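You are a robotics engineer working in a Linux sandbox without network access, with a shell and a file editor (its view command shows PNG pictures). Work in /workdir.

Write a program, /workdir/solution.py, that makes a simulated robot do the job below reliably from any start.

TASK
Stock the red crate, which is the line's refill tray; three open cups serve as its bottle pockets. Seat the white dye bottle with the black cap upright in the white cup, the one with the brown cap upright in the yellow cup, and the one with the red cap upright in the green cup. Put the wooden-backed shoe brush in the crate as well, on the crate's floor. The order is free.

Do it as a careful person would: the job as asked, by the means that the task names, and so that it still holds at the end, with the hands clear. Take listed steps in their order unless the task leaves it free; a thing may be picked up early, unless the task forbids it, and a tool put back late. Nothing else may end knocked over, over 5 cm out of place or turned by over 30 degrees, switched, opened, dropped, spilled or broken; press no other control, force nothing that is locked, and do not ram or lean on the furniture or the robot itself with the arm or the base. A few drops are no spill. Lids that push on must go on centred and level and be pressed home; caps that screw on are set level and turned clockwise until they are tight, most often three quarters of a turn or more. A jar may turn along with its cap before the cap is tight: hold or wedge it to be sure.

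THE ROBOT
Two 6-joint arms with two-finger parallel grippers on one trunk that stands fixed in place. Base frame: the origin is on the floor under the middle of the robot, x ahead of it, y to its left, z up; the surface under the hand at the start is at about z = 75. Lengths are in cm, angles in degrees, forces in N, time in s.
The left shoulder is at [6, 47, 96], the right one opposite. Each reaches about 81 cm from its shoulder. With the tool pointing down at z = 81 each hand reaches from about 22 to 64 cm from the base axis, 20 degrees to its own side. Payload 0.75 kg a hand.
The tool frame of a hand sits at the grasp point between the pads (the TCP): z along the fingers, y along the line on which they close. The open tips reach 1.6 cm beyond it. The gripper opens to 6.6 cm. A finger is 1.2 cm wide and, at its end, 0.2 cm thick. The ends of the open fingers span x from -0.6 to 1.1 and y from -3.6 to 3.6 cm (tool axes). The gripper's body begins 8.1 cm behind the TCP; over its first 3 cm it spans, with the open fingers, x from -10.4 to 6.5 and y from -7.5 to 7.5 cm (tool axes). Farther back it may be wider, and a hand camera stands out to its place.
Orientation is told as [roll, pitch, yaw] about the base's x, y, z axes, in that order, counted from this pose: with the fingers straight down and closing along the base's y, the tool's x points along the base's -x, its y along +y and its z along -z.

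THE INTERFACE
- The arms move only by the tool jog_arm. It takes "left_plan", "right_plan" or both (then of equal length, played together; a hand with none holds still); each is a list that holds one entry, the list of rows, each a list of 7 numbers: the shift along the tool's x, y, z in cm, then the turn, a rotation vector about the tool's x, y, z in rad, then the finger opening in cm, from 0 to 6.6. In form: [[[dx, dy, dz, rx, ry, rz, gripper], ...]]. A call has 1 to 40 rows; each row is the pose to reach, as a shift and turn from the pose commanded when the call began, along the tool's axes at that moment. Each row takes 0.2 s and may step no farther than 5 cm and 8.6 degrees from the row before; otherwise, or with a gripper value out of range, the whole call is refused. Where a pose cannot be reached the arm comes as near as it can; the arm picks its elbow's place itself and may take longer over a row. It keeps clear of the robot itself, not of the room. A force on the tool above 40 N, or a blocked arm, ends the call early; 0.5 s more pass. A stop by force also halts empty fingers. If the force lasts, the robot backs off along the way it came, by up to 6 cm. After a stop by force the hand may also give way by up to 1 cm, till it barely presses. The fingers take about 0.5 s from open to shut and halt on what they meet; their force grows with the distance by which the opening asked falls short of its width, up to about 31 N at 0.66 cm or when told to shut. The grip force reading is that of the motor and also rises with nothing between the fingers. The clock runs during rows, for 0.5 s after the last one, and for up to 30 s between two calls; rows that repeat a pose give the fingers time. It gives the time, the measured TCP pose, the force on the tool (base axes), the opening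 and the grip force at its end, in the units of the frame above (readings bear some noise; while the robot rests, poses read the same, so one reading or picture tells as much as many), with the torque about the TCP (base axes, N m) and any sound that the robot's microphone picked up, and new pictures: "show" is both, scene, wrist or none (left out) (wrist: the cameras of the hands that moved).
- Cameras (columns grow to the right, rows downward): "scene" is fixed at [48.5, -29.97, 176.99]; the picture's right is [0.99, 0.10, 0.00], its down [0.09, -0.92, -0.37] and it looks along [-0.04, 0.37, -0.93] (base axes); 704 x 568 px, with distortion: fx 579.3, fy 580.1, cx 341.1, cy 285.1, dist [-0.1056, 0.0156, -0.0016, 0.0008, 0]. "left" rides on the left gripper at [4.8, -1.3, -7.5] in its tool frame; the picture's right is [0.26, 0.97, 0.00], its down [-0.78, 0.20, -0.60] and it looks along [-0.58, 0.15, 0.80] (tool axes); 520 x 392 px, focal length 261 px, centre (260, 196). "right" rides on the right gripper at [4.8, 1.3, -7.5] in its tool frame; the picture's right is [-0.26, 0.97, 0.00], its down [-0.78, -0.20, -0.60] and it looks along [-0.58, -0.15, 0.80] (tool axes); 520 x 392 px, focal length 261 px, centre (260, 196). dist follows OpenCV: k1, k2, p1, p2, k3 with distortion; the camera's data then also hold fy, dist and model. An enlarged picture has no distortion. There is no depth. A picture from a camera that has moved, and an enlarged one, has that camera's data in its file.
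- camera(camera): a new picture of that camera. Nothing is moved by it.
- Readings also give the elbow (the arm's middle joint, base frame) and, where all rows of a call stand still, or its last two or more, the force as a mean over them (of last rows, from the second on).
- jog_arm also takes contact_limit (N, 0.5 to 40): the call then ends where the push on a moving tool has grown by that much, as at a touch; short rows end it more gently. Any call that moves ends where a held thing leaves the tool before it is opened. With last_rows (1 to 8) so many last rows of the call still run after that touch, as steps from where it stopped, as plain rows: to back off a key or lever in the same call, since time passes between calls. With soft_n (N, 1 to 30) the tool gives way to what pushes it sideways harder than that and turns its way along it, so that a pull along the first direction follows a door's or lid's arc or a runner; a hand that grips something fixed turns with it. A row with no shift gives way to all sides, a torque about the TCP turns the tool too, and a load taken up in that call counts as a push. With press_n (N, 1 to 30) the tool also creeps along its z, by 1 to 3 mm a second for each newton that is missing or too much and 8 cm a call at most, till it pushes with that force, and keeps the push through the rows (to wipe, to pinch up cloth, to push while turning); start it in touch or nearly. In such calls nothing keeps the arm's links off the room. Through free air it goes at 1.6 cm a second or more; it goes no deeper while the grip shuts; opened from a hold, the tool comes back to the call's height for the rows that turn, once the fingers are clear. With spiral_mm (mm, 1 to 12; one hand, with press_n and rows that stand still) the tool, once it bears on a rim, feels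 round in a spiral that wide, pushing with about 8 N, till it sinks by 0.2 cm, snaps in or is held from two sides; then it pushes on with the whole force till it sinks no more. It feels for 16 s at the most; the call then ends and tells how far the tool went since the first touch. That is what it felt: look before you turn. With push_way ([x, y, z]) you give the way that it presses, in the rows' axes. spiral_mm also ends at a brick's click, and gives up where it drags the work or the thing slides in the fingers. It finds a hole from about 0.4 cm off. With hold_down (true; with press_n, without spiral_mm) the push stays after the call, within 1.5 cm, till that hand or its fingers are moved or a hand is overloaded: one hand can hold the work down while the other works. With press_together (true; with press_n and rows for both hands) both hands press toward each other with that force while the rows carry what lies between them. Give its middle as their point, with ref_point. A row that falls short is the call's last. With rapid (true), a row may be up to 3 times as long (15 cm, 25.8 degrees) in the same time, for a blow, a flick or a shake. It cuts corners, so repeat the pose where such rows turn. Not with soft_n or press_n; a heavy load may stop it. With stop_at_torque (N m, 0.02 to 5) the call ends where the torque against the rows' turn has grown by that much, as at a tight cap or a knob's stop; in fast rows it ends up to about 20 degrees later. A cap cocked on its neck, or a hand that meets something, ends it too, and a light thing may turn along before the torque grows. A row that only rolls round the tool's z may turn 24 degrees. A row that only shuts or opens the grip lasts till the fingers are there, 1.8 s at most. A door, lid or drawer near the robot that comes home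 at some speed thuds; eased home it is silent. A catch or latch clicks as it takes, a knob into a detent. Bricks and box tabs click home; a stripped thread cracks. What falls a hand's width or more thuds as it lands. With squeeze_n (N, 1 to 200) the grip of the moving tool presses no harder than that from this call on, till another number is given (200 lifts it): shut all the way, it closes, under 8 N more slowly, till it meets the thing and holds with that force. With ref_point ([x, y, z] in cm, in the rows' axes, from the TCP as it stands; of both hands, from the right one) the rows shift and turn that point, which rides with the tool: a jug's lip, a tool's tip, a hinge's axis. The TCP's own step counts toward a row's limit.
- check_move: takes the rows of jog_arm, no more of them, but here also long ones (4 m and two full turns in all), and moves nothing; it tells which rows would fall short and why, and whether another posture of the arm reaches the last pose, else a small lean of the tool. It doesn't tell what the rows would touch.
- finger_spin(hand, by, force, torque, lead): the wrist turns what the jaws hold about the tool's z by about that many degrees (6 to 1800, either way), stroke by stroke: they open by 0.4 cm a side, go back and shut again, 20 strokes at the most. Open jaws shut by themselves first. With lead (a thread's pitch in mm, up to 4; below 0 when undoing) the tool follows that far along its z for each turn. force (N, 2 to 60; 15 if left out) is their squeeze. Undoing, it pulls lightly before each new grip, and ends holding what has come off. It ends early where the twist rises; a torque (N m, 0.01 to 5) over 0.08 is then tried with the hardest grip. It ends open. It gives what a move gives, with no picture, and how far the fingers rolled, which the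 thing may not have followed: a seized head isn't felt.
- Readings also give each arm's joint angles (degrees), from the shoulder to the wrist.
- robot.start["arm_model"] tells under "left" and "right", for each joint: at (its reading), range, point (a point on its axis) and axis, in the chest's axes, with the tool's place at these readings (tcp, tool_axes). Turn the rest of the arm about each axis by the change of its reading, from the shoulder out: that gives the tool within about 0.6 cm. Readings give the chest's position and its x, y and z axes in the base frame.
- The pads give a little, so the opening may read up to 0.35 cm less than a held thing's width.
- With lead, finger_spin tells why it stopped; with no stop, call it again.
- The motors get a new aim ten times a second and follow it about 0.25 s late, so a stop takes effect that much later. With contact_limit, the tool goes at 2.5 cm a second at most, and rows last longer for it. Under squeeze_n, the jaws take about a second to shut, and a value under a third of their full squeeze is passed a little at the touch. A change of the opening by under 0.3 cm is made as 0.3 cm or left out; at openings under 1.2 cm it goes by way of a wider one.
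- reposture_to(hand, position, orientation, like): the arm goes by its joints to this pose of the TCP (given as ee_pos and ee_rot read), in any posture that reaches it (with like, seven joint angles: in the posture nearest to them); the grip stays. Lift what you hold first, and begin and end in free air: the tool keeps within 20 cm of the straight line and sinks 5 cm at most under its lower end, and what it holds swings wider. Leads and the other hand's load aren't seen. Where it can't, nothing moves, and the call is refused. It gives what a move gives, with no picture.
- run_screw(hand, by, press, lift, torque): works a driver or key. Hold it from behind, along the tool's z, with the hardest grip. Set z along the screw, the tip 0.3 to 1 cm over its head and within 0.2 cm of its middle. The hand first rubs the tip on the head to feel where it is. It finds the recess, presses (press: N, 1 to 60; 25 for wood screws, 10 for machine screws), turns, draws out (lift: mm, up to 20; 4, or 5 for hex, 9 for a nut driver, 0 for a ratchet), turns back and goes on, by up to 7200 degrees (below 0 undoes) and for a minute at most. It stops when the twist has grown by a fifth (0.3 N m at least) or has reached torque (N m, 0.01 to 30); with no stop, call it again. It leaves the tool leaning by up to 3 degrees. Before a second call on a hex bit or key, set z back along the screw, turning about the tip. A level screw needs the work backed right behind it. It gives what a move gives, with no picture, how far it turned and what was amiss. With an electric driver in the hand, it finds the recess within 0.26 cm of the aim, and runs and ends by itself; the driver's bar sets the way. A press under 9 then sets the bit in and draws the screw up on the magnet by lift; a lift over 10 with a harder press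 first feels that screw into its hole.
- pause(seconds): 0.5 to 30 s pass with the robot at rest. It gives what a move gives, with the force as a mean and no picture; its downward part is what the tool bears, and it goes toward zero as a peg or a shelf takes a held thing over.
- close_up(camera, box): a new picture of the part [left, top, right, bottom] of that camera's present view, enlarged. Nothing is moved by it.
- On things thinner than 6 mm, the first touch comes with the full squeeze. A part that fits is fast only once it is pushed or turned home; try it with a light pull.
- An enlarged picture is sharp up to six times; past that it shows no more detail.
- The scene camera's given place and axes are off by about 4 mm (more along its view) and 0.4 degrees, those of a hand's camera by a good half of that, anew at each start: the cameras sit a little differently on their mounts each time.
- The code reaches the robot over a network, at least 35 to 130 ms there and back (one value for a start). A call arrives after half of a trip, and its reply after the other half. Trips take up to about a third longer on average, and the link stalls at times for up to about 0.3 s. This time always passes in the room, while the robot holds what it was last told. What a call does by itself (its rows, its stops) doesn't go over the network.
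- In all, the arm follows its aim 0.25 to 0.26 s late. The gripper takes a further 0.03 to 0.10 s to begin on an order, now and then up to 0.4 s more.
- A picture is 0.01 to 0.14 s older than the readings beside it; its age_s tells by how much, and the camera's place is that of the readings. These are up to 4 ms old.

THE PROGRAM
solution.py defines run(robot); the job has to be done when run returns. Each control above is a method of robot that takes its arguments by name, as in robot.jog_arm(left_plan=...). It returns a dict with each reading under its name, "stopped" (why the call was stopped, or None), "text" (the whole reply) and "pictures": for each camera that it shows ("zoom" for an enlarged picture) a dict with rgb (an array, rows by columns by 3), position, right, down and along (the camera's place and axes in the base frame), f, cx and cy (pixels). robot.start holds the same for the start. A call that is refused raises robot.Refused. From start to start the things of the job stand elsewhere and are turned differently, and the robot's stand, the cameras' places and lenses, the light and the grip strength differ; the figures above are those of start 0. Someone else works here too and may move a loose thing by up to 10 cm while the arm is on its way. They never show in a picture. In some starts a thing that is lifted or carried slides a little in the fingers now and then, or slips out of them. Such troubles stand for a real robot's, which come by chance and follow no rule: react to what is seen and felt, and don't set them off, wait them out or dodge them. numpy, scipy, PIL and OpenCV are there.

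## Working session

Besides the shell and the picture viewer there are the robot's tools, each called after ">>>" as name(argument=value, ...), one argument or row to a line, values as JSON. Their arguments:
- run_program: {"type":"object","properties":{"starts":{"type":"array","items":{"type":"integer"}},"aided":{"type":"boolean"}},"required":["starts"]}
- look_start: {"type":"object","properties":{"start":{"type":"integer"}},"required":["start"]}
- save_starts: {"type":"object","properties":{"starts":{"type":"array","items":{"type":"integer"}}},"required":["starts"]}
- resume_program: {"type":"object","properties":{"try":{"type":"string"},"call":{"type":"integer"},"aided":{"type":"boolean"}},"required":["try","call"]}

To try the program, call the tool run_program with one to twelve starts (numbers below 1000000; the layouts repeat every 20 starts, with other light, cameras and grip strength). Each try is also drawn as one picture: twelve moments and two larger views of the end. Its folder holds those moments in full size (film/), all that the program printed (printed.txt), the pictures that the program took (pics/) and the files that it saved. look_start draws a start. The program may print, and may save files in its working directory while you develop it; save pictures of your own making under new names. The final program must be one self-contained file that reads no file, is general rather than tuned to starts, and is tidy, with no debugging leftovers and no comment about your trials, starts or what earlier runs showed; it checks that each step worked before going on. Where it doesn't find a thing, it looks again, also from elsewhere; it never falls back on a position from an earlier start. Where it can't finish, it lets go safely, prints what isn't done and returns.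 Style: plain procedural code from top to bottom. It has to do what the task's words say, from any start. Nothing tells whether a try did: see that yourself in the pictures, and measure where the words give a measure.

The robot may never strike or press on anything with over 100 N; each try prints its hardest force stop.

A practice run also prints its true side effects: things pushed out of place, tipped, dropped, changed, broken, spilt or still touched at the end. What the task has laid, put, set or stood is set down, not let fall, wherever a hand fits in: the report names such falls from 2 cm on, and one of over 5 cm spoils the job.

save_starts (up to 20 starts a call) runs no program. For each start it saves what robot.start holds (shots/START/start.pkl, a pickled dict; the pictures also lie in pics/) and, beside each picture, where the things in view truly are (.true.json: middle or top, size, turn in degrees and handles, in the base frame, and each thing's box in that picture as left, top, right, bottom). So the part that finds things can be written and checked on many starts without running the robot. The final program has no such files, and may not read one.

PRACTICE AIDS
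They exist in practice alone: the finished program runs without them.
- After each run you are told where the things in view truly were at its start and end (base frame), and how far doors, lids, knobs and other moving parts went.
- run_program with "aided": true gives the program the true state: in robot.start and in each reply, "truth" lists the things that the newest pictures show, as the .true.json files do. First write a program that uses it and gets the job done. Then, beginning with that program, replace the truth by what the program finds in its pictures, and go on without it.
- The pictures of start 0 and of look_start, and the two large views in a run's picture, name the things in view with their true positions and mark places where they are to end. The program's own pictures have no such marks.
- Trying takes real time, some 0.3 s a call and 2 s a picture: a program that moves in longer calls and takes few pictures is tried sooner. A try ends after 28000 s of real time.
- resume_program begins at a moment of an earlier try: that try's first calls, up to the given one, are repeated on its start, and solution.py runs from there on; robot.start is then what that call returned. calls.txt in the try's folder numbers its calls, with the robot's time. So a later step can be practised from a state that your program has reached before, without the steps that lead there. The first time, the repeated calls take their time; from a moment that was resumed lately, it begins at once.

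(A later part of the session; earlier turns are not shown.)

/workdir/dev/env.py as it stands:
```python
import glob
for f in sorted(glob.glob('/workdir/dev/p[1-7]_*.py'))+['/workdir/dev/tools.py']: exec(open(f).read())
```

```bash
cd /workdir; ls; ls dev; wc -l dev/p*_*; cat dev/build.sh
```

```text
dev
my
pics
runs
shots
solution.py
start0
base.py
boxfit.py
brief.py
build.sh
cov.py
e1.py
e10.py
e2.py
e3.py
e4.py
e5.py
e6.py
e7.py
e8.py
e9.py
env.py
findtest.py
mont.py
p1_geom.py
p2_shapes.py
p3_fit.py
p4_find.py
p5_arm.py
p6_handcam.py
p7_flow.py
p8_aid.py
p9_debug.py
perch.py
sv.py
tools.py
   80 dev/p1_geom.py
   90 dev/p2_shapes.py
  179 dev/p3_fit.py
  203 dev/p4_find.py
  209 dev/p5_arm.py
  105 dev/p6_handcam.py
  531 dev/p7_flow.py
   14 dev/p8_aid.py
   57 dev/p9_debug.py
 1468 total
#!/bin/bash
cd /workdir/dev
if [ "$1" = aid ]; then cat p1_* p2_* p3_* p5_* p6_* p7_* p8_* p9_* > ../solution.py; else cat p1_* p2_* p3_* p4_* p5_* p6_* p7_* p9_* > ../solution.py; fi
```

```bash
cd /workdir; cat dev/p1_* dev/p2_* dev/p3_*
```

```text
"""Stock the red crate: three dye bottles into their cups, the shoe brush onto its floor.

Lengths are in cm and angles in degrees.  A pose is a pair (position, 3 x 3 axes).
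"""
import itertools
import re

import cv2
import numpy as np
from scipy.spatial import ConvexHull
from scipy.spatial.transform import Rotation

UP = np.array([0.0, 0.0, 1.0])
TABLE = 75.0


# ---------------------------------------------------------------- geometry

def turn(axis, degrees):
    return Rotation.from_euler(axis, degrees, degrees=True).as_matrix()


def turn_by(vector):
    return Rotation.from_rotvec(vector).as_matrix()


def turn_vector(axes):
    return Rotation.from_matrix(axes).as_rotvec()


def unit(vector):
    return vector / (np.linalg.norm(vector, axis=-1, keepdims=True) + 1e-12)


def heading(vector):
    return np.degrees(np.arctan2(vector[1], vector[0]))


def angle_between(a, b):
    return np.degrees(np.arccos(np.clip(unit(a) @ unit(b), -1, 1)))


def turn_onto(a, b):
    """The smallest turn that takes direction a to direction b."""
    return turn_by(unit(np.cross(a, b)) * np.radians(angle_between(a, b)))


def flat(vector):
    return np.array([vector[0], vector[1], 0.0])


def compose(a, b):
    return a[0] + a[1] @ b[0], a[1] @ b[1]


def inverse(pose):
    return -pose[1].T @ pose[0], pose[1].T


def to_world(pose, points):
    return points @ pose[1].T + pose[0]


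def to_local(pose, points):
    return (points - pose[0]) @ pose[1]


def block(xs, ys, zs):
    return np.array(list(itertools.product(xs, ys, zs)), float)


def lathe(profile, sides=32):
    a = np.arange(sides) * 2 * np.pi / sides
    return np.vstack([np.c_[r * np.cos(a), r * np.sin(a), np.full(sides, z)] for z, r in profile])


def solid(corners, key=None):
    """A convex piece.  key weighs log(R, G, B) so that the piece outshines its surroundings."""
    faces = np.unique(ConvexHull(corners).equations.round(4), axis=0)
    return {"corners": corners, "faces": faces, "key": key}


# ---------------------------------------------------------------- what the things look like

WHITE, DARK, RED = (0, 0, 1), (0, 0, -1), (1, -1, 0)
YELLOW, GREEN, WOOD = (0, 1, -1), (-1, 1, 0), (0, 1.5, 0)

BOTTLE_RADIUS, BOTTLE_HEIGHT, CAP_MIDDLE = 2.79, 15.1, 14.15
BOTTLE = [solid(lathe([(0.0, 2.7), (0.2, 2.79), (7.8, 2.79)]), WHITE),
          solid(lathe([(7.8, 2.79), (10.03, 2.79)])),
          solid(lathe([(10.03, 2.79), (11.6, 2.79), (13.18, 0.98)]), WHITE),
          solid(lathe([(13.18, 1.35), (15.1, 1.35)]), DARK)]
BRUSH_HEIGHT, BRUSH_ROLLS = 3.8, (0, 81, -81, 180)
BRUSH = [solid(block((-8, 8), (-2.6, 2.6), (2.0, 3.8)), WOOD),
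         solid(block((-7.5, 7.5), (-2.28, 2.28), (0, 2.0)), DARK)]
CRATE_HEIGHT, CRATE_FLOOR = 10.0, 0.4
CRATE_INSIDE = np.array([17.4, 12.4])
CRATE_OUTLINE = [solid(np.vstack([block((-18.65, 18.65), (-13.65, 13.65), (9.4, 10.05)),
                                  block((-18, 18), (-13, 13), (0,))]), RED)]
CRATE_WALLS = [solid(block(xs, ys, (0, CRATE_HEIGHT))) for xs, ys in (
    ((-18.7, 18.7), (-13.7, -12.4)), ((-18.7, 18.7), (12.4, 13.7)),
    ((-18.7, -17.4), (-13.7, 13.7)), ((17.4, 18.7), (-13.7, 13.7)))]
CUPS = {"white cup": solid(lathe([(0, 4.0), (9.1, 4.52)]), WHITE),
        "yellow cup": solid(lathe([(0, 3.92), (9.05, 4.33)]), YELLOW),
        "green cup": solid(lathe([(0, 3.9), (8.1, 4.0)]), GREEN)}
CUP_FLOOR = 0.4
CUP_FOR = {"black bottle": "white cup", "brown bottle": "yellow cup", "red bottle": "green cup"}
SHAPE = {"crate": CRATE_OUTLINE, "brush": BRUSH, **dict.fromkeys(CUP_FOR, BOTTLE),
         **{name: [cup] for name, cup in CUPS.items()}}
BOTTLES = tuple(CUP_FOR)
LOOSE = ("brush", *BOTTLES)
BULK = {**SHAPE, "crate": CRATE_WALLS}


def handle(name, pose):
    """The point by which a thing is held and about which it is matched."""
    return pose[0] + pose[1][:, 2] * (CAP_MIDDLE if name in CUP_FOR else BRUSH_HEIGHT / 2 * (name == "brush"))


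def middle_of(name, pose):
    return pose[0] + pose[1][:, 2] * height_of(name) / 2


def laid(name, point, axes):
    """The pose, with given axes, in which a loose thing rests with its middle over a point."""
    lowest = (THING_POINTS[name] @ axes[2]).min()
    return point - flat(axes[:, 2]) * height_of(name) / 2 - lowest * UP, axes


def nearest_roll(axes, rolls):
    """The brush's axes, level along its length, at whichever roll is the nearest."""
    options = [turn("ZX", [heading(axes[:, 0]), roll]) for roll in rolls]
    return max(options, key=lambda option: option[:, 2] @ axes[:, 2])


def height_of(name):
    return max(piece["corners"][:, 2].max() for piece in SHAPE[name])


def stands(pose):
    return angle_between(pose[1][:, 2], UP) < 15


def hand_solids(opening):
    """The hand in its tool frame: fingers, rail, camera, bracket and wrist."""
    w = opening / 2
    fingers = [np.vstack([block((-0.6, 1.1), (s * w, s * (w + 0.3)), (1.6,)),
                          block((-2.5, 2.5), (s * w, s * (w + 2.4)), (-3.8,)),
                          block((-2.0, 2.0), (s * w, s * (w + 2.4)), (-8.0,))]) for s in (-1, 1)]
    rest = [block((-2.2, 2.2), (-7.5, 7.5), (-11.5, -8.0)),
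            block((2.2, 6.5), (-2.5, 2.5), (-10.5, -8.0)),
            block((-10.6, -2.2), (-2.5, 2.5), (-14.0, -8.3)),
            block((-3.0, 3.0), (-3.0, 3.0), (-23.0, -11.5))]
    return [solid(corners) for corners in fingers + rest]


def fill(pieces, spacing=1.3):
    """Points spread through some solids, for clearance tests."""
    points = []
    for piece in pieces:
        corners = piece["corners"][::1 if len(piece["corners"]) < 20 else 4]
        for a, b in itertools.combinations(corners, 2):
            points.append(np.linspace(a, b, int(np.linalg.norm(b - a) / spacing) + 2))
    points = np.vstack([piece["corners"] for piece in pieces] + points)
    return points[np.unique(np.round(points / spacing), axis=0, return_index=True)[1]]


OPEN, AJAR = 6.6, 4.6
HAND_POINTS = {opening: fill(hand_solids(opening)) for opening in (OPEN, AJAR, 0.0)}
THING_POINTS = {"brush": fill(BRUSH), **dict.fromkeys(CUP_FOR, fill(BOTTLE))}


# ---------------------------------------------------------------- fitting outlines to pictures

def make_view(picture):
    """A pinhole camera pose and the logarithm of its colours."""
    rgb, f = picture["rgb"], picture["f"]
    centre = np.array([picture["cx"], picture["cy"]], float)
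    if "dist" in picture:
        given = np.array([[f, 0, centre[0]], [0, picture.get("fy", f), centre[1]], [0, 0, 1]])
        ideal = np.array([[f, 0, centre[0]], [0, f, centre[1]], [0, 0, 1]])
        rgb = cv2.undistort(rgb, given, np.array(picture["dist"], float), None, ideal)
    axes = turn_by(turn_vector(np.array([picture[k] for k in ("right", "down", "along")]).T))
    smooth = cv2.GaussianBlur(rgb.astype(np.float32), (0, 0), 0.8)
    return {"pose": (np.array(picture["position"], float), axes), "f": f, "centre": centre - 0.5,
            "size": np.array(rgb.shape[1::-1]), "rgb": smooth, "log": np.log(smooth + 20),
            "screens": []}


def project(view, points):
    local = to_local(view["pose"], points)
    return local[..., :2] / np.maximum(local[..., 2:], 0.5) * view["f"] + view["centre"]


def at_height(view, pixel, z):
    """Where the ray through a pixel meets a level plane."""
    origin, axes = view["pose"]
    ray = axes @ np.append((pixel - view["centre"]) / view["f"], 1)
    return origin + ray * (z - origin[2]) / ray[2]


def sample(image, pixels):
    spots = pixels.reshape(-1, pixels.shape[-2], 2).astype(np.float32)
    values = cv2.remap(image, spots, None, cv2.INTER_LINEAR, borderValue=(np.nan,) * 3)
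    return values.reshape(*pixels.shape[:-1], -1)


def in_sight(view, points, screens):
    """Which points lie in the picture with none of the (pose, solid) screens before them."""
    pixels = project(view, points)
    clear = np.all((pixels > 3) & (pixels < view["size"] - 4), axis=1)
    clear &= to_local(view["pose"], points)[:, 2] > 1.5
    clear &= np.isfinite(sample(view["log"], pixels)[:, 0])
    starts = points + 0.15 * unit(view["pose"][0] - points)
    for pose, piece in screens:
        normals, offsets = piece["faces"][:, :3], piece["faces"][:, 3]
        near = to_local(pose, starts) @ normals.T + offsets
        far = to_local(pose, view["pose"][0]) @ normals.T + offsets
        crossing = near / np.where(np.abs(near - far) < 1e-9, 1e-9, near - far)
        enters = np.where(near > 0, np.where(far > 0, 2, crossing), 0).max(axis=1)
        leaves = np.where((near <= 0) & (far > 0), crossing, 1).min(axis=1)
        clear &= enters > leaves
    return clear


def screens_of(things, but=()):
    return [(pose, piece) for name, pose in things.items() if name not in but for piece in BULK[name]]


def outline(view, name, pose, screens, spacing=4.0):
    """Visible points on the outlines of a thing's pieces, their outward normals and colour keys."""
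    found = []
    for piece in SHAPE[name]:
        if piece["key"] is None:
            continue
        corners = to_world(pose, piece["corners"])
        pixels = project(view, corners)
        ring = cv2.convexHull(pixels.astype(np.float32), returnPoints=False)[:, 0]
        a, b = ring, np.roll(ring, -1)
        sides = pixels[b] - pixels[a]
        lengths = np.linalg.norm(sides, axis=1)
        run = np.append(0, np.cumsum(lengths))
        marks = np.linspace(0, run[-1], int(np.clip(run[-1] / spacing, 12, 240)), endpoint=False)
        k = np.minimum(np.searchsorted(run, marks, side="right") - 1, len(ring) - 1)
        share = ((marks - run[k]) / (lengths[k] + 1e-9))[:, None]
        depth = np.maximum(to_local(view["pose"], corners)[:, 2:], 0.5)
        share = share / depth[b[k]] / (share / depth[b[k]] + (1 - share) / depth[a[k]])
        points = corners[a[k]] * (1 - share) + corners[b[k]] * share
        normals = unit(sides[k, ::-1] * [1, -1])
        own = [(pose, other) for other in SHAPE[name] if other is not piece]
        keep = in_sight(view, points, screens + own + view["screens"])
        if piece["key"] == DARK:
            # A dark part is sure to stand out only against the rest of its own thing.
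            keep &= ~in_sight(view, points + 8 * unit(points - view["pose"][0]), own)
        found.append(np.c_[points, normals, np.tile(piece["key"], (len(k), 1))][keep])
    found = np.vstack(found)
    return found[:, :3], found[:, 3:5], found[:, 5:]


def contrast(view, pixels, normals, keys, gap):
    """By how much the keyed colour falls from the inside to the outside of an outline."""
    step = sample(view["log"], pixels - gap * normals) - sample(view["log"], pixels + gap * normals)
    return (step * keys).sum(axis=-1)


def best_swing(view, edges, reach, stride, rolls=(0,)):
    """The turn about the camera, of up to reach pixels, that lays an outline best on the picture.

    Returns the turn in the base frame and a score of at most 1.
    """
    points, normals, keys = (part[::1 + len(part) // 160] for part in edges)
    if len(points) < 8:
        return np.eye(3), 0.0
    steps = np.arange(-np.ceil(reach / stride), np.ceil(reach / stride) + 1) * stride / view["f"]
    swings = np.array(list(itertools.product(steps, steps, np.radians(rolls))))
    turns = turn_by(swings)
    rays = to_local(view["pose"], points) @ turns.transpose(0, 2, 1)
    pixels = rays[..., :2] / rays[..., 2:] * view["f"] + view["centre"]
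    fall = contrast(view, pixels, normals, keys, max(1.5, stride))
    scores = np.nan_to_num(np.tanh(fall / 0.4), nan=0.1).mean(axis=1)
    scores -= 0.05 * (swings ** 2).sum(axis=1) / steps[-1] ** 2
    axes = view["pose"][1]
    return axes @ turns[scores.argmax()] @ axes.T, scores.max()


def swung(pose, swing, pivot):
    return pivot + swing @ (pose[0] - pivot), swing @ pose[1]


def find_edges(view, edges, reach):
    """For each outline point: how far along its normal the picture's edge lies, and how sure."""
    points, normals, keys = edges
    offsets = np.arange(-np.ceil(reach) - 1, np.ceil(reach) + 1.5, 0.5)
    spots = project(view, points) + offsets[:, None, None] * normals
    inside, outside = (np.exp(sample(view["log"], spots + gap * normals)) for gap in (-1.25, 1.25))
    # One brightness for the whole search line, or edges would shift toward their dark side.
    level = np.nansum(inside + outside, axis=0) / np.maximum(np.isfinite(inside + outside).sum(axis=0) * 2, 1)
    fall = ((inside - outside) / (level + 1e-6) * keys).sum(axis=-1)
    peak = np.zeros(fall.shape, bool)
    peak[1:-1] = (fall[1:-1] >= fall[:-2]) & (fall[1:-1] > fall[2:])
    fall = np.nan_to_num(fall)
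    liking = peak * np.tanh(fall / 0.5) * np.exp(-0.7 * (offsets[:, None] / reach) ** 2)
    k, n = np.clip(liking.argmax(axis=0), 1, len(offsets) - 2), np.arange(len(points))
    before, top, after = fall[k - 1, n], fall[k, n], fall[k + 1, n]
    fine = np.clip((before - after) / np.minimum(2 * (before - 2 * top + after), -1e-6), -0.5, 0.5)
    return offsets[k] + 0.5 * fine, peak[k, n] * np.clip((top - 0.08) / 0.17, 0, 1)


def fit(view, things, loose, reach, camera=(0,) * 6, prior=None):
    """Move things, and the camera, till the outlines lie on the picture's edges.

    loose names the things to match, each with its leeway along and about x, y, z; the rest only
    hide them.  Returns the new poses, the share of each outline that was found, and the view.
    """
    things, view, prior = dict(things), dict(view), {**things, "camera": view["pose"], **(prior or {})}
    names = list(loose) + ["camera"]
    leeway = np.array([*loose.values(), camera], float) * [1, 1, 1, *[np.pi / 180] * 3] + 1e-6
    for span in np.append(np.geomspace(reach, 2.5, 6), [2.5, 2.0]):
        poses = {**things, "camera": view["pose"]}
        normal = np.diag(leeway.ravel() ** -2)
        pull = normal @ np.concatenate([np.append(handle(n, prior[n]) - handle(n, poses[n]),
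                                                  turn_vector(prior[n][1] @ poses[n][1].T)) for n in names])
        rows, gaps, weights, match = [np.zeros((0, len(pull)))], [[]], [[]], {}
        for k, name in enumerate(loose):
            edges = outline(view, name, things[name], screens_of(things, but=[name]))
            points, normals, _ = edges
            match[name] = 0.0
            if len(points) < 8:
                continue
            gap, weight = find_edges(view, edges, span)
            match[name] = float(np.mean(weight * (np.abs(gap) < 2)))
            local = to_local(view["pose"], points)
            slope = np.c_[normals, -(normals * local[:, :2]).sum(axis=1) / local[:, 2]]
            slope = (slope * view["f"] / local[:, 2:]) @ view["pose"][1].T
            row = np.zeros((len(points), len(pull)))
            row[:, 6 * k:6 * k + 6] = np.c_[slope, np.cross(points - handle(name, things[name]), slope)]
            row[:, -6:] = -np.c_[slope, np.cross(points - view["pose"][0], slope)]
            rows.append(row), gaps.append(gap), weights.append(weight)
        rows, gaps, weights = np.vstack(rows), np.concatenate(gaps), np.concatenate(weights)
        step = np.zeros(len(pull))
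        for tolerance in (span, span / 2, span / 3):
            trust = 0.25 * weights / (1 + ((gaps - rows @ step) / tolerance) ** 2) ** 2 / (span / 2) ** 2
            step = np.linalg.solve(normal + (rows.T * trust) @ rows, pull + (rows.T * trust) @ gaps)
        for name, part in zip(names, step.reshape(-1, 6)):
            position, axes = swung(poses[name], turn_by(part[3:]), handle(name, poses[name]))
            poses[name] = position + part[:3], axes
        view["pose"] = poses.pop("camera")
        things = poses
    return things, match, view
```

```bash
cd /workdir; cat dev/p4_* dev/perch.py
```

```text
# ---------------------------------------------------------------- finding things in a picture

CELL = 0.4
GRID = np.dstack(np.meshgrid(np.arange(12, 94, CELL), np.arange(-72, 78, CELL), indexing="ij"))
# Least and greatest log G, log R/G and log G/B, each against the table's.
COLOURS = {"crate": ((-9, 0.35, -9), (9, 9, 0.1)),
           "white cup": ((-0.3, -9, -9), (9, -0.08, 0.03)),
           "yellow cup": ((-9, -9, 0.35), (9, 0.25, 9)),
           "green cup": ((-9, -9, -0.02), (9, -0.25, 9)),
           "brush": ((0.02, -0.17, 0.04), (9, 0.2, 0.45)),
           "bristles": ((-9, -0.5, -0.4), (-0.35, -0.08, 0.0)),
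           "table": ((-0.65, -0.13, -0.09), (0.35, 0.2, 0.09)),
           **dict.fromkeys(CUP_FOR, ((0.4, -9, -9), (9, 0.1, 0.03)))}
CAP_REDNESS = {"black bottle": (-9, 0.09), "brown bottle": (0.09, 0.5), "red bottle": (0.5, 9)}
LEVEL = (2, 2, 0, 0, 0, 8)


def tones(colours):
    red, green, blue = np.moveaxis(colours, -1, 0)
    return np.stack([green, red - green, green - blue], axis=-1)


def overhead(view, z):
    """The picture's tones laid out on the level plane at a height."""
    return tones(sample(view["log"], project(view, np.dstack([GRID, np.full(GRID.shape[:2], z)]))))


def looks_like(view, name, z):
    """Which cells of a level plane have the colour of a thing."""
    plane, (least, most) = overhead(view, z) - view["table"], COLOURS[name]
    return np.all((plane > least) & (plane < most), axis=-1).astype(np.float32)


def with_table(view):
    """The view with the table's tone, the cells that lie over the table, and how far it is bare round each."""
    plane = overhead(view, TABLE)
    brown = np.all((plane[..., 1:] > (0.14, 0.08)) & (plane[..., 1:] < (0.45, 0.3)), axis=-1)
    view = {**view, "table": np.median(plane[brown], axis=0) if brown.any() else np.full(3, np.nan)}
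    bare = cv2.morphologyEx(looks_like(view, "table", TABLE).astype(np.uint8), cv2.MORPH_CLOSE, np.ones((2, 2)))
    wide = cv2.morphologyEx(bare, cv2.MORPH_OPEN, np.ones((9, 9)))
    if wide.any():
        cv2.fillConvexPoly(wide, cv2.convexHull(cv2.findNonZero(wide)), 1)
    room = cv2.distanceTransform(np.pad(bare, 1), cv2.DIST_L2, 5)[1:-1, 1:-1] * CELL
    return {**view, "over table": wide > 0, "room": room}


def cells_at(points):
    return tuple(np.clip((points[..., :2] - GRID[0, 0]) / CELL, 0, np.array(GRID.shape[:2]) - 1).astype(int).T)


def likely_places(view, colour, height, inside, headings, count):
    """The (place, heading) pairs at which a level shape, given as a test on its own x and y, fits best."""
    likeness, steps = looks_like(view, colour, TABLE + height), np.arange(-60, 61) * CELL
    x, y = np.meshgrid(steps, steps, indexing="ij")
    scores = []
    for angle in np.radians(headings):
        shape = inside(x * np.cos(angle) + y * np.sin(angle), y * np.cos(angle) - x * np.sin(angle))
        border = cv2.dilate(shape.astype(np.uint8), np.ones((9, 9))).astype(bool) & ~shape
        scores.append(cv2.filter2D(likeness, -1, shape / shape.sum() - 0.7 * border / border.sum()))
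    best, which = np.max(scores, axis=0), np.argmax(scores, axis=0)
    tops = np.argwhere((best > 0.22) & (best >= cv2.dilate(best, np.ones((11, 11)))) & view["over table"])
    places = []
    for cell in map(tuple, tops[np.argsort(-best[tuple(tops.T)])]):
        if len(places) < count and all(np.linalg.norm(GRID[cell] - place) > 2 for place, _ in places):
            places.append((GRID[cell], headings[which[cell]]))
    return places


def in_crate(things, point, margin=0.0):
    return "crate" in things and np.all(np.abs(to_local(things["crate"], point)[:2]) < CRATE_INSIDE - margin)


def cup_round(things, point):
    """The name of the cup that a point is in or over, or None."""
    near = [name for name in CUPS if name in things and np.linalg.norm(flat(point - things[name][0])) < 2]
    return near[0] if near else None


def resting(things, place, in_cups=True):
    """The point at a place on whatever would bear a thing there."""
    point = np.append(place[:2], TABLE)
    rise = CRATE_FLOOR * in_crate(things, point) + CUP_FLOOR * bool(in_cups and cup_round(things, point))
    return point + rise * UP


def guesses(view, name, things):
    """Poses at which a thing may be, by its colour and rough shape."""
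    if name == "crate":
        places = likely_places(view, name, CRATE_HEIGHT,
                               lambda x, y: (abs(x) < 18.7) & (abs(y) < 13.7), range(0, 180, 3), 2)
        return [(np.append(place, TABLE), turn("z", angle)) for place, angle in places]
    if name in CUPS:
        places = likely_places(view, name, 7, lambda x, y: np.hypot(x, y) < 4.3, [0], 30)
        poses = [(resting(things, place, in_cups=False), np.eye(3)) for place, _ in places]
        return [pose for pose in poses if in_crate(things, pose[0], 2)][:3]
    if name == "brush":
        poses = []
        for roll, colour, half in zip(BRUSH_ROLLS, (name, name, name, "bristles"), (2.6, 1.1, 1.1, 2.2)):
            for place, angle in likely_places(view, colour, BRUSH_HEIGHT,
                                              lambda x, y: (abs(x) < 8) & (abs(y) < half), range(0, 180, 6), 4):
                axes = turn("ZX", [angle, roll])
                poses.append(laid(name, resting(things, place) - 1.2 * flat(axes[:, 2]), axes))
        return poses
    places = likely_places(view, name, 12, lambda x, y: abs(np.hypot(x, y) - 2) < 0.8, [0], 10)
    poses = [(resting(things, place), np.eye(3)) for place, _ in places]
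    poses += [(raised(things[cup], CUP_FLOOR)[0], np.eye(3)) for cup in CUPS if cup in things]
    places = likely_places(view, name, 3.5,
                           lambda x, y: (abs(y) < 2.6) & ((abs(x + 2.5) < 3.9) | (abs(x - 4.9) < 1.2)),
                           range(0, 360, 10), 6)
    for place, angle in places:
        axes = turn("ZY", [angle, 90])
        poses.append(laid(name, resting(things, place) + axes[:, 2], axes))
    return poses


def settle(view, name, guess, things, leeway):
    """Match a guessed pose to the picture's edges.  Returns (match, pose)."""
    things = {**things, name: guess}
    edges = outline(view, name, guess, screens_of(things, but=[name]))
    if len(edges[0]) < 12:
        return 0.0, guess
    middle = edges[0].mean(axis=0)
    scale = view["f"] / to_local(view["pose"], middle)[2]
    swing, _ = best_swing(view, edges, 2.4 * scale, 0.3 * scale)
    moved = at_height(view, project(view, swung((middle, np.eye(3)), swing, view["pose"][0])[0]), middle[2])
    things[name] = guess[0] + moved - middle, guess[1]
    things, match, _ = fit(view, things, {name: leeway}, max(1.1 * scale, 4))
    return match[name], things[name]


def colour_at(view, pose, points, screens):
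    points = to_world(pose, points)
    points = points[in_sight(view, points, screens + view["screens"])]
    if len(points) < 3:
        return np.full(3, np.nan)
    return np.median(tones(sample(view["log"], project(view, points))), axis=0)


def which_bottle(view, pose, things):
    """Name a bottle by how much redder its cap is than its white shoulder; None if it is no bottle."""
    screens = screens_of(things) + [(pose, piece) for piece in BOTTLE]
    shoulder = colour_at(view, pose, lathe([(10.9, 2.8), (12.1, 2.25)], 24), screens)
    cap = colour_at(view, pose, lathe([(15.1, 0.3), (15.1, 0.7)], 8), screens)
    if not stands(pose) or np.isnan(cap[0]):
        facing = heading(to_local(pose, view["pose"][0]))
        side = lathe([(z, r) for z, r in ((13.9, 1.36), (14.4, 1.36))], 24)
        cap = colour_at(view, pose, side[side[:, 0] > 0.9] @ turn("z", facing).T, screens)
    if not shoulder[0] > max(cap[0], view["table"][0]) + 0.35:
        return None
    return next(name for name, (low, high) in CAP_REDNESS.items() if low <= cap[1] - shoulder[1] < high)


def bristle_doubt(view, pose, things):
    """What to take off a brush's match where its bristles would show and nothing dark does."""
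    sides = block(np.linspace(-6, 6, 7), (-2.33, 2.33), (0.5, 1.0, 1.5))
    tips = block(np.linspace(-6, 6, 7), (-1.2, 0, 1.2), (-0.05,))
    screens = screens_of(things, but=["brush"]) + [(pose, piece) for piece in BRUSH]
    tone = colour_at(view, pose, np.vstack([sides, tips]), screens) - view["table"]
    return 0.0 if stands(pose) or np.isnan(tone[0]) else np.clip(0.3 * (tone[0] + 2 * tone[1]) + 0.25, 0.05, 0.6)


def apart(name, pose, things):
    """Whether a bottle or the brush at a pose leaves room for the others."""
    core = to_world(pose, np.linspace((0, 0, 2), (0, 0, 12), 5) if name in CUP_FOR else
                    np.linspace((-6, 0, 2), (6, 0, 2), 5))
    return clearance(core, screens_of({n: things[n] for n in things if n in THING_POINTS}), floor=0) > 1.0


def find_bottles(view, poses, things, leeway):
    """The best pose for each bottle that is not among the things yet, from some guesses."""
    found, fits = {}, [settle(view, BOTTLES[0], pose, things, leeway) for pose in poses]
    for match, pose in sorted(fits, key=lambda seen: -seen[0]):
        others = {**things, **found}
        if match > 0.55 and apart(BOTTLES[0], pose, others):
            name = which_bottle(view, pose, others)
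            if name and name not in others:
                debug("found", name, round(match, 2), "stands" if stands(pose) else "lies", pose=(name, pose))
                found[name] = pose
    return found


def find_things(view, wanted, known):
    """The poses of those wanted things that a picture shows; known holds where things were last."""
    things = {name: pose for name, pose in known.items() if name not in wanted or name not in LOOSE}
    found = {}
    for name in ("crate", *CUPS, "brush"):
        if name == "brush" and set(wanted) & set(CUP_FOR):
            poses = guesses(view, BOTTLES[0], things) + [known[n] for n in CUP_FOR if n in wanted and n in known]
            found.update(find_bottles(view, poses, things, LEVEL))
            things.update(found)
        if name in wanted:
            poses = guesses(view, name, things) + ([known[name]] if name in known else [])
            others = {**known, **things} if name in CUPS else things
            fits = [settle(view, name, pose, others, LEVEL) for pose in poses]
            if name == "brush":
                fits = [(match - bristle_doubt(view, pose, things), pose) for match, pose in fits]
            match, pose = max(fits, key=lambda seen: seen[0], default=(0, None))
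            debug("found", name, round(match, 2), pose=(name, pose) if pose else None)
            if match > 0.5:
                found[name] = things[name] = pose
    return found
exec(open('dev/env.py').read())
S=pickle.load(open('my/surveys.pkl','rb')); known={}; lastrun=None; LOG={}
def debug(*a,pose=None,**k):
    if pose: LOG[pose[0]]=a[2]
for run,k,pic,truth,reading in S:
    if run!=lastrun: known={}
    lastrun=run; view=with_table(make_view(pic)); job={'reading':reading}
    view['screens']=limb_screens(job,'left')+limb_screens(job,'right')
    F=find_things(view,list(SHAPE),known); known={**known,**F}; line_=[]
    for t in truth:
        n=NAMES.get(t['name'])
        if n in CUP_FOR:
            if n not in F: line_.append(f"{n[:3]} MISSING({t['centre'][2]})"); continue
            others={m:p for m,p in known.items() if m!=n}
            pose=F[n]; mid=middle_of(n,pose)
            if len(sys.argv)>1:
                d=mid-t['centre']; line_.append(f"{n[:3]} z{t['centre'][2]} m{LOG[n]:.2f} d{np.linalg.norm(d):.1f} t{angle_between(pose[1][:,2],UP)-t['tilt']:.0f}"+('!!!' if np.linalg.norm(d)>2 else '')); continue
            res=[]
            for rise in (0,9):
                g=pose[0]+at_height(view,project(view,mid),mid[2]+rise)-mid,pose[1]
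                T,m,_=fit(view,{**others,n:g},{n:(4,4,5,6,6,6)},5)
                res.append(f"{middle_of(n,T[n])[2]-mid[2]:.1f}/{m[n]:.2f}")
            line_.append(f"{n[:3]} true{t['centre'][2]-mid[2]:.1f} m{LOG[n]:.2f} "+' '.join(res))
    print(run,k,' | '.join(line_))
```

```bash
cd /workdir; cat dev/p5_* dev/p6_*
```

```text
# ---------------------------------------------------------------- arm geometry and paths

HANDS = ("left", "right")
OTHER = {"left": "right", "right": "left"}
SHOULDER = {"left": np.array([6.0, 47.0, 96.0]), "right": np.array([6.0, -47.0, 96.0])}
UPPER_ARM, FOREARM, WRIST_TO_TCP, ELBOW_OFFSET = 30.58, 30.0, 20.0, 11.3
REACH = 59.4
PLINTH = (np.zeros(3), np.eye(3)), solid(block((-20, 17.5), (-60, 60), (60, 83)))
FINGERS_DOWN = np.diag([-1.0, 1.0, -1.0])


def aim(bearing, tilt, spin=0.0):
    """Tool axes that lean by tilt from straight down toward a bearing."""
    return turn("ZY", [bearing, -tilt]) @ FINGERS_DOWN @ turn("z", spin)


def bearing_of(hand, position):
    return heading(position - SHOULDER[hand])


def raised(pose, by):
    return pose[0] + by * UP, pose[1]


def backed(pose, by):
    return pose[0] - by * pose[1][:, 2], pose[1]


def stretch(hand, pose):
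    return np.linalg.norm(backed(pose, WRIST_TO_TCP)[0] - SHOULDER[hand])


def overstretched(hand, pose):
    """Whether the elbow is too straight.  High up, a hand that points down can afford to spare it."""
    high = np.clip((pose[0][2] - TABLE - 6) / 9, 0, 1)
    steep = np.clip((-pose[1][2, 2] - 0.87) / 0.07, 0, 1)
    return stretch(hand, pose) > REACH - 3.4 * high * steep


def within_reach(hand, pose):
    """The pose, leant outward as far as is needed to keep the elbow bent."""
    if not overstretched(hand, pose):
        return pose
    outward, low, high = -turn("z", bearing_of(hand, pose[0]))[:, 1], 0.0, 0.6
    for _ in range(9):
        lean = (low + high) / 2
        low, high = (lean, high) if overstretched(hand, (pose[0], turn_by(lean * outward) @ pose[1])) else (low, lean)
    return pose[0], turn_by(high * outward) @ pose[1]


def wrist_angles(hand, pose):
    """Forearm roll, wrist pitch and tool roll at a pose; None where the arm can't take it."""
    wrist = backed(pose, WRIST_TO_TCP)[0] - SHOULDER[hand]
    span, out = np.linalg.norm(wrist), flat(wrist) @ unit(flat(pose[0] - SHOULDER[hand]))
    if not 15 < span < REACH + 0.1 or out < 12:
        return None
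    lean = angle_between(UP, wrist)
    upper = lean - np.degrees(np.arccos((UPPER_ARM ** 2 + span ** 2 - FOREARM ** 2) / (2 * UPPER_ARM * span)))
    fore = lean + np.degrees(np.arccos((FOREARM ** 2 + span ** 2 - UPPER_ARM ** 2) / (2 * FOREARM * span)))
    tool = turn("ZY", [heading(wrist), fore]).T @ pose[1]
    side = np.sign(tool[0, 2]) or 1.0
    roll = heading(side * tool[:, 2]) if abs(tool[1, 2]) > 0.01 else 0.0
    pitch = side * angle_between(UP, tool[:, 2])
    spin = heading((turn("ZY", [roll, pitch]).T @ tool)[:, 0])
    if upper - ELBOW_OFFSET > 67 or fore - upper + ELBOW_OFFSET > 170 or not -100 < pitch < 120:
        return None
    # A nearly straight wrist that also points sideways makes the forearm whirl round.
    if abs(roll) > (75 if abs(pitch) > 25 else 35) or abs(spin) > 168:
        return None
    return np.array([roll, pitch, spin])


def clearance(points, screens, floor=TABLE):
    """Roughly the least distance from some points to the table and to (pose, solid) pairs."""
    least = points[:, 2].min() - floor
    low, high = points.min(axis=0), points.max(axis=0)
    for pose, piece in screens:
        corners = to_world(pose, piece["corners"])
        if max((corners.min(axis=0) - high).max(), (low - corners.max(axis=0)).max()) < least:
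            gaps = to_local(pose, points) @ piece["faces"][:, :3].T + piece["faces"][:, 3]
            least = min(least, gaps.max(axis=1).min())
    return least


def to_polar(hand, pose):
    """Bearing and distance from the shoulder, height, and the tool's angles against that bearing."""
    bearing = bearing_of(hand, pose[0])
    angles = Rotation.from_matrix(turn("z", -bearing) @ pose[1] @ FINGERS_DOWN).as_euler("YXZ", degrees=True)
    return np.array([bearing, np.linalg.norm(flat(pose[0] - SHOULDER[hand])), pose[0][2], *angles])


def from_polar(hand, polar):
    about = turn("z", polar[0])
    position = flat(SHOULDER[hand]) + about[:, 0] * polar[1] + polar[2] * UP
    return position, about @ turn("YXZ", polar[3:]) @ FINGERS_DOWN


def arc(hand, start, goal, step, inward=0.0, rise=0.0):
    """Poses from start to goal that swing about the shoulder, bowed inward and upward halfway."""
    a, b = to_polar(hand, start), to_polar(hand, goal)
    length = np.linalg.norm(goal[0] - start[0]) + 1.5 * np.hypot(inward, rise)
    turning = np.linalg.norm(b[3:] - a[3:]) + abs(b[0] - a[0])
    count = int(np.ceil(max(1.3 * length / step, 0.7 * turning / step, 1)))
    shares = np.arange(1, count + 1) / count
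    shares -= 0.25 * np.sin(2 * np.pi * shares) / (2 * np.pi)
    bow = np.array([0, -inward, rise, 0, 0, 0])
    return [from_polar(hand, a + (b - a) * s + bow * np.sin(np.pi * s)) for s in shares]


def line(start, goal, step):
    """Poses along the straight way from start to goal."""
    spin = turn_vector(goal[1] @ start[1].T)
    turning = np.degrees(np.linalg.norm(spin))
    count = int(np.ceil(max(np.linalg.norm(goal[0] - start[0]) / step, turning / 4, 1)))
    return [(start[0] + (goal[0] - start[0]) * s, turn_by(spin * s) @ start[1])
            for s in np.arange(1, count + 1) / count]


def path_clearance(hand, poses, screens, points, sag=0.0):
    """The least clearance along some poses; below any margin where one is out of reach."""
    if any(wrist_angles(hand, within_reach(hand, raised(pose, sag))) is None for pose in poses):
        return -99.0
    return min(clearance(to_world(within_reach(hand, pose), points), screens + [PLINTH]) for pose in poses)


def route(hand, start, goal, screens, points, sag=0.0):
    """How to bow the arc between two poses to stay clear of things, or None."""
    best, best_gap = None, 0.8
    enough = min(2.5, path_clearance(hand, [start, goal], screens, points) - 0.3)
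    for bow in ((0, 0), (0, 3), (6, 0), (10, 0), (0, 6), (6, 4), (14, 0), (10, 6), (-6, 0), (5, 10), (0, 13)):
        gap = path_clearance(hand, arc(hand, start, goal, 2.5, *bow), screens, points, sag)
        if gap > max(enough, 0.8):
            return bow
        if gap > best_gap:
            best, best_gap = bow, gap
    return best


# ---------------------------------------------------------------- moving the arms

def tool_pose(job, hand):
    reading = job["reading"]
    return np.array(reading[hand + "_ee_pos"]), turn("xyz", reading[hand + "_ee_rot"]) @ FINGERS_DOWN


def opening_of(job, hand):
    return job["reading"][hand + "_gripper_width"]


def rows_from(start, poses, opening):
    return [[*to_local(start, position).tolist(), *turn_vector(start[1].T @ axes).tolist(), opening]
            for position, axes in poses]


def follow(job, hand, poses, **limits):
    """Command a hand through some poses.  Returns why it was stopped, or None."""
    poses, retries = [within_reach(hand, pose) for pose in poses], 0
    while poses:
        part, poses, start = poses[:40], poses[40:], job["command"][hand]
        trail = start[0] - tool_pose(job, hand)[0]
        rows = rows_from(start, part, job["grip"][hand])
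        try:
            job["reading"] = job["robot"].jog_arm(**{hand + "_plan": [rows]}, show="none", **limits)
        except job["robot"].Refused as refusal:
            return f"refused: {refusal}"
        now, short = tool_pose(job, hand), re.search("out of reach.*", job["reading"]["text"])
        stopped = job["reading"]["stopped"] or (short and short.group())
        job["command"][hand] = part[-1]
        if not stopped:
            continue
        way = [(k, pose) for k, ends in enumerate(zip([start] + part, part)) for pose in line(*ends, 0.1)]
        row, reached = min(way, key=lambda step: np.linalg.norm(step[1][0] - trail - now[0]))
        job["command"][hand] = now if "now the measured one" in stopped else reached
        # Two stops are the arm's own doing: with a nearly straight elbow its friction can read as
        # a force over the limit, and with a straight wrist it can balk at a single pose.
        friction = "passed its limit" in stopped and stretch(hand, now) > 54 and retries == 0
        if limits or not (friction or ("from this posture" in stopped and retries < 2)):
            return stopped
        rest, retries = part[min(row + 2, len(part) - 1):], retries + 1
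        poses = line(job["command"][hand], rest[0], 1.5) + rest + poses
    return None


def go_straight(job, hand, goal, step=1.5, **limits):
    return follow(job, hand, line(job["command"][hand], goal, step) + [goal], **limits)


def order_for(job, hand, goal, turning=(1, 1, 1)):
    """The command that brings the tool to a pose: the soft arm trails it as it does the present one."""
    lack = to_polar(hand, goal) - to_polar(hand, tool_pose(job, hand))
    return from_polar(hand, to_polar(hand, job["command"][hand]) + lack * [1, 1, 1, *turning])


def correct(job, hand, goal, step=1.5, turning=(1, 1, 1)):
    return go_straight(job, hand, order_for(job, hand, goal, turning), step)


def attainable(job, hand, goal):
    """The axes that the tool will take when sent to a pose, which may be beyond its reach."""
    order = order_for(job, hand, goal)
    return within_reach(hand, order)[1] @ order[1].T @ goal[1]


def set_grip(job, hand, opening, squeeze=200):
    job["grip"][hand] = opening
    follow(job, hand, [job["command"][hand]] * (2 if squeeze > 30 else 8), squeeze_n=squeeze)
    return opening_of(job, hand)


# ---------------------------------------------------------------- looking with the hand cameras

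def blind_out(view, tool, opening):
    """Mark the part of a hand camera's picture that its own fingers cover."""
    mask = np.zeros(view["log"].shape[:2], np.uint8)
    w = opening / 2
    for side in (-1, 1):
        finger = np.vstack([block((-0.6, 1.2), (side * (w - 0.1), side * (w + 0.4)), (1.7,)),
                            block((-2.5, 2.6), (side * (w - 0.1), side * (w + 2.6)), (-3.6,)),
                            block((-2.5, 2.0), (side * w, side * (w + 2.6)), (-6.5,))])
        hull = cv2.convexHull(project(view, to_world(tool, finger)).round().astype(np.int32))
        cv2.fillConvexPoly(mask, hull, 1)
    view["log"][mask > 0] = np.nan


def arm_screens(tool, opening):
    return [(tool, piece) for piece in hand_solids(opening)]


def limb_screens(job, hand):
    """Generous solids round a whole arm, as it stands."""
    tool = tool_pose(job, hand)
    joints = [SHOULDER[hand], np.array(job["reading"][hand + "_elbow"]), backed(tool, WRIST_TO_TCP)[0]]
    cube, base = block((-6, 6), (-6, 6), (-6, 6)), (np.zeros(3), np.eye(3))
    limbs = [(base, solid(np.vstack([a + cube, b + cube]))) for a, b in zip(joints, joints[1:])]
    return limbs + [(tool, solid((piece["corners"][:, None] + cube / 5).reshape(-1, 3))) for piece in hand_solids(OPEN)]


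def scene_view(job):
    view = make_view(job["robot"].camera(camera="scene")["pictures"]["scene"])
    view["screens"] = limb_screens(job, "left") + limb_screens(job, "right")
    return view


def hand_view(job, hand):
    """A new picture from a hand's camera, and the tool pose as read at that moment."""
    view = make_view(job["robot"].camera(camera=hand)["pictures"][hand])
    tool = compose(view["pose"], inverse(job["mount"][hand]))
    blind_out(view, tool, opening_of(job, hand))
    view["screens"] = arm_screens(tool_pose(job, OTHER[hand]), opening_of(job, OTHER[hand]))
    return view, tool


def sight(view, name, expected, others, reach, leeway=(1.5, 1.5, 1.5, 4, 4, 4)):
    """The pose of one thing near where it is expected in a hand's picture, and how well it matches."""
    things = {**others, name: expected}
    edges = outline(view, name, expected, screens_of(things, but=[name]))
    swing, _ = best_swing(view, edges, reach, 4, (-4, 0, 4))
    things[name] = swung(expected, swing, view["pose"][0])
    things, match, _ = fit(view, things, {name: leeway}, 14, prior={name: expected})
    return things[name], match[name]


def register(view, things):
    """Place a watching camera by the crate and the cups.  Returns what fit returns."""
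    marks = [name for name in things if name == "crate" or name in CUPS]
    edges = [outline(view, name, things[name], screens_of(things, but=[name])) for name in marks]
    swing, _ = best_swing(view, [np.vstack(part) for part in zip(*edges)], 42, 3, (-6, -3, 0, 3, 6))
    start = {**view, "pose": swung(view["pose"], swing.T, view["pose"][0])}
    loose = dict.fromkeys(marks, (0.2, 0.2, 0.02, 0, 0, 0))
    return fit(start, things, loose, 10, (1.0, 1.0, 1.0, 4, 4, 4), {"camera": view["pose"]})


def track(view, things, name, sure):
    """Find a carried thing, and the cup it is meant for, in a placed camera's picture."""
    expected = things[name]
    loose = {name: (0.3, 0.3, 0.5, 1, 1, 1) if sure else (0.8, 0.8, 0.8, 4, 4, 4)}
    if name in CUP_FOR:
        loose[CUP_FOR[name]] = (0.2, 0.2, 0.01, 0, 0, 0)
    if not sure:
        edges = outline(view, name, expected, screens_of(things, but=[name]))
        swing, _ = best_swing(view, edges, 22, 2, (-5, 0, 5))
        things = {**things, name: swung(expected, swing, view["pose"][0])}
    return fit(view, things, loose, 7, prior={name: expected})[:2]


def watch_posts(job, hand, name, poses, holder):
    """Poses from which a free hand sees a carried thing, best first; holder lists the other hand's."""
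    mount, centre = job["mount"][hand], np.mean([pose[0] for pose in poses], axis=0) + 3 * UP
    arm = [screen for tool in holder for screen in arm_screens(tool, OPEN)]
    ray = mount[1] @ unit(np.array([0, -0.33, 1]))
    blank = {"f": job["lens"]["f"], "centre": job["lens"]["centre"], "size": job["lens"]["size"],
             "log": np.zeros((*job["lens"]["size"][::-1], 3), np.float32), "pose": mount}
    blind_out(blank, (np.zeros(3), np.eye(3)), OPEN)
    posts = []
    for bearing, slope, distance in itertools.product(range(-180, 180, 15), (31, 38, 48, 58), (32, 37, 43, 50)):
        along = aim(bearing, 90 - slope)[:, 2]
        axes = aim(bearing, 72 - slope)
        axes = turn_onto(axes @ ray, along) @ axes
        tool = centre - distance * along - axes @ mount[0], axes
        angles = wrist_angles(hand, tool)
        if angles is None or angles[1] < 30 or abs(angles[2]) > 100 or tool[0][2] < TABLE + 24:
            continue
        if clearance(to_world(tool, HAND_POINTS[OPEN]), arm) < 6:
            continue
        seen = []
        for pose, holding in zip(poses, holder):
            view = {**blank, "pose": compose(tool, mount), "screens": arm_screens(holding, 3.0)}
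            things = {**job["things"], name: pose}
            seen += [len(outline(view, n, things[n], screens_of(things, but=[n]))[0])
                     for n in (name, CUP_FOR.get(name, "crate"))]
        posts.append((np.log(np.array(seen) + 1).mean(), tool))
    return [tool for _, tool in sorted(posts, key=lambda post: -post[0])]
```

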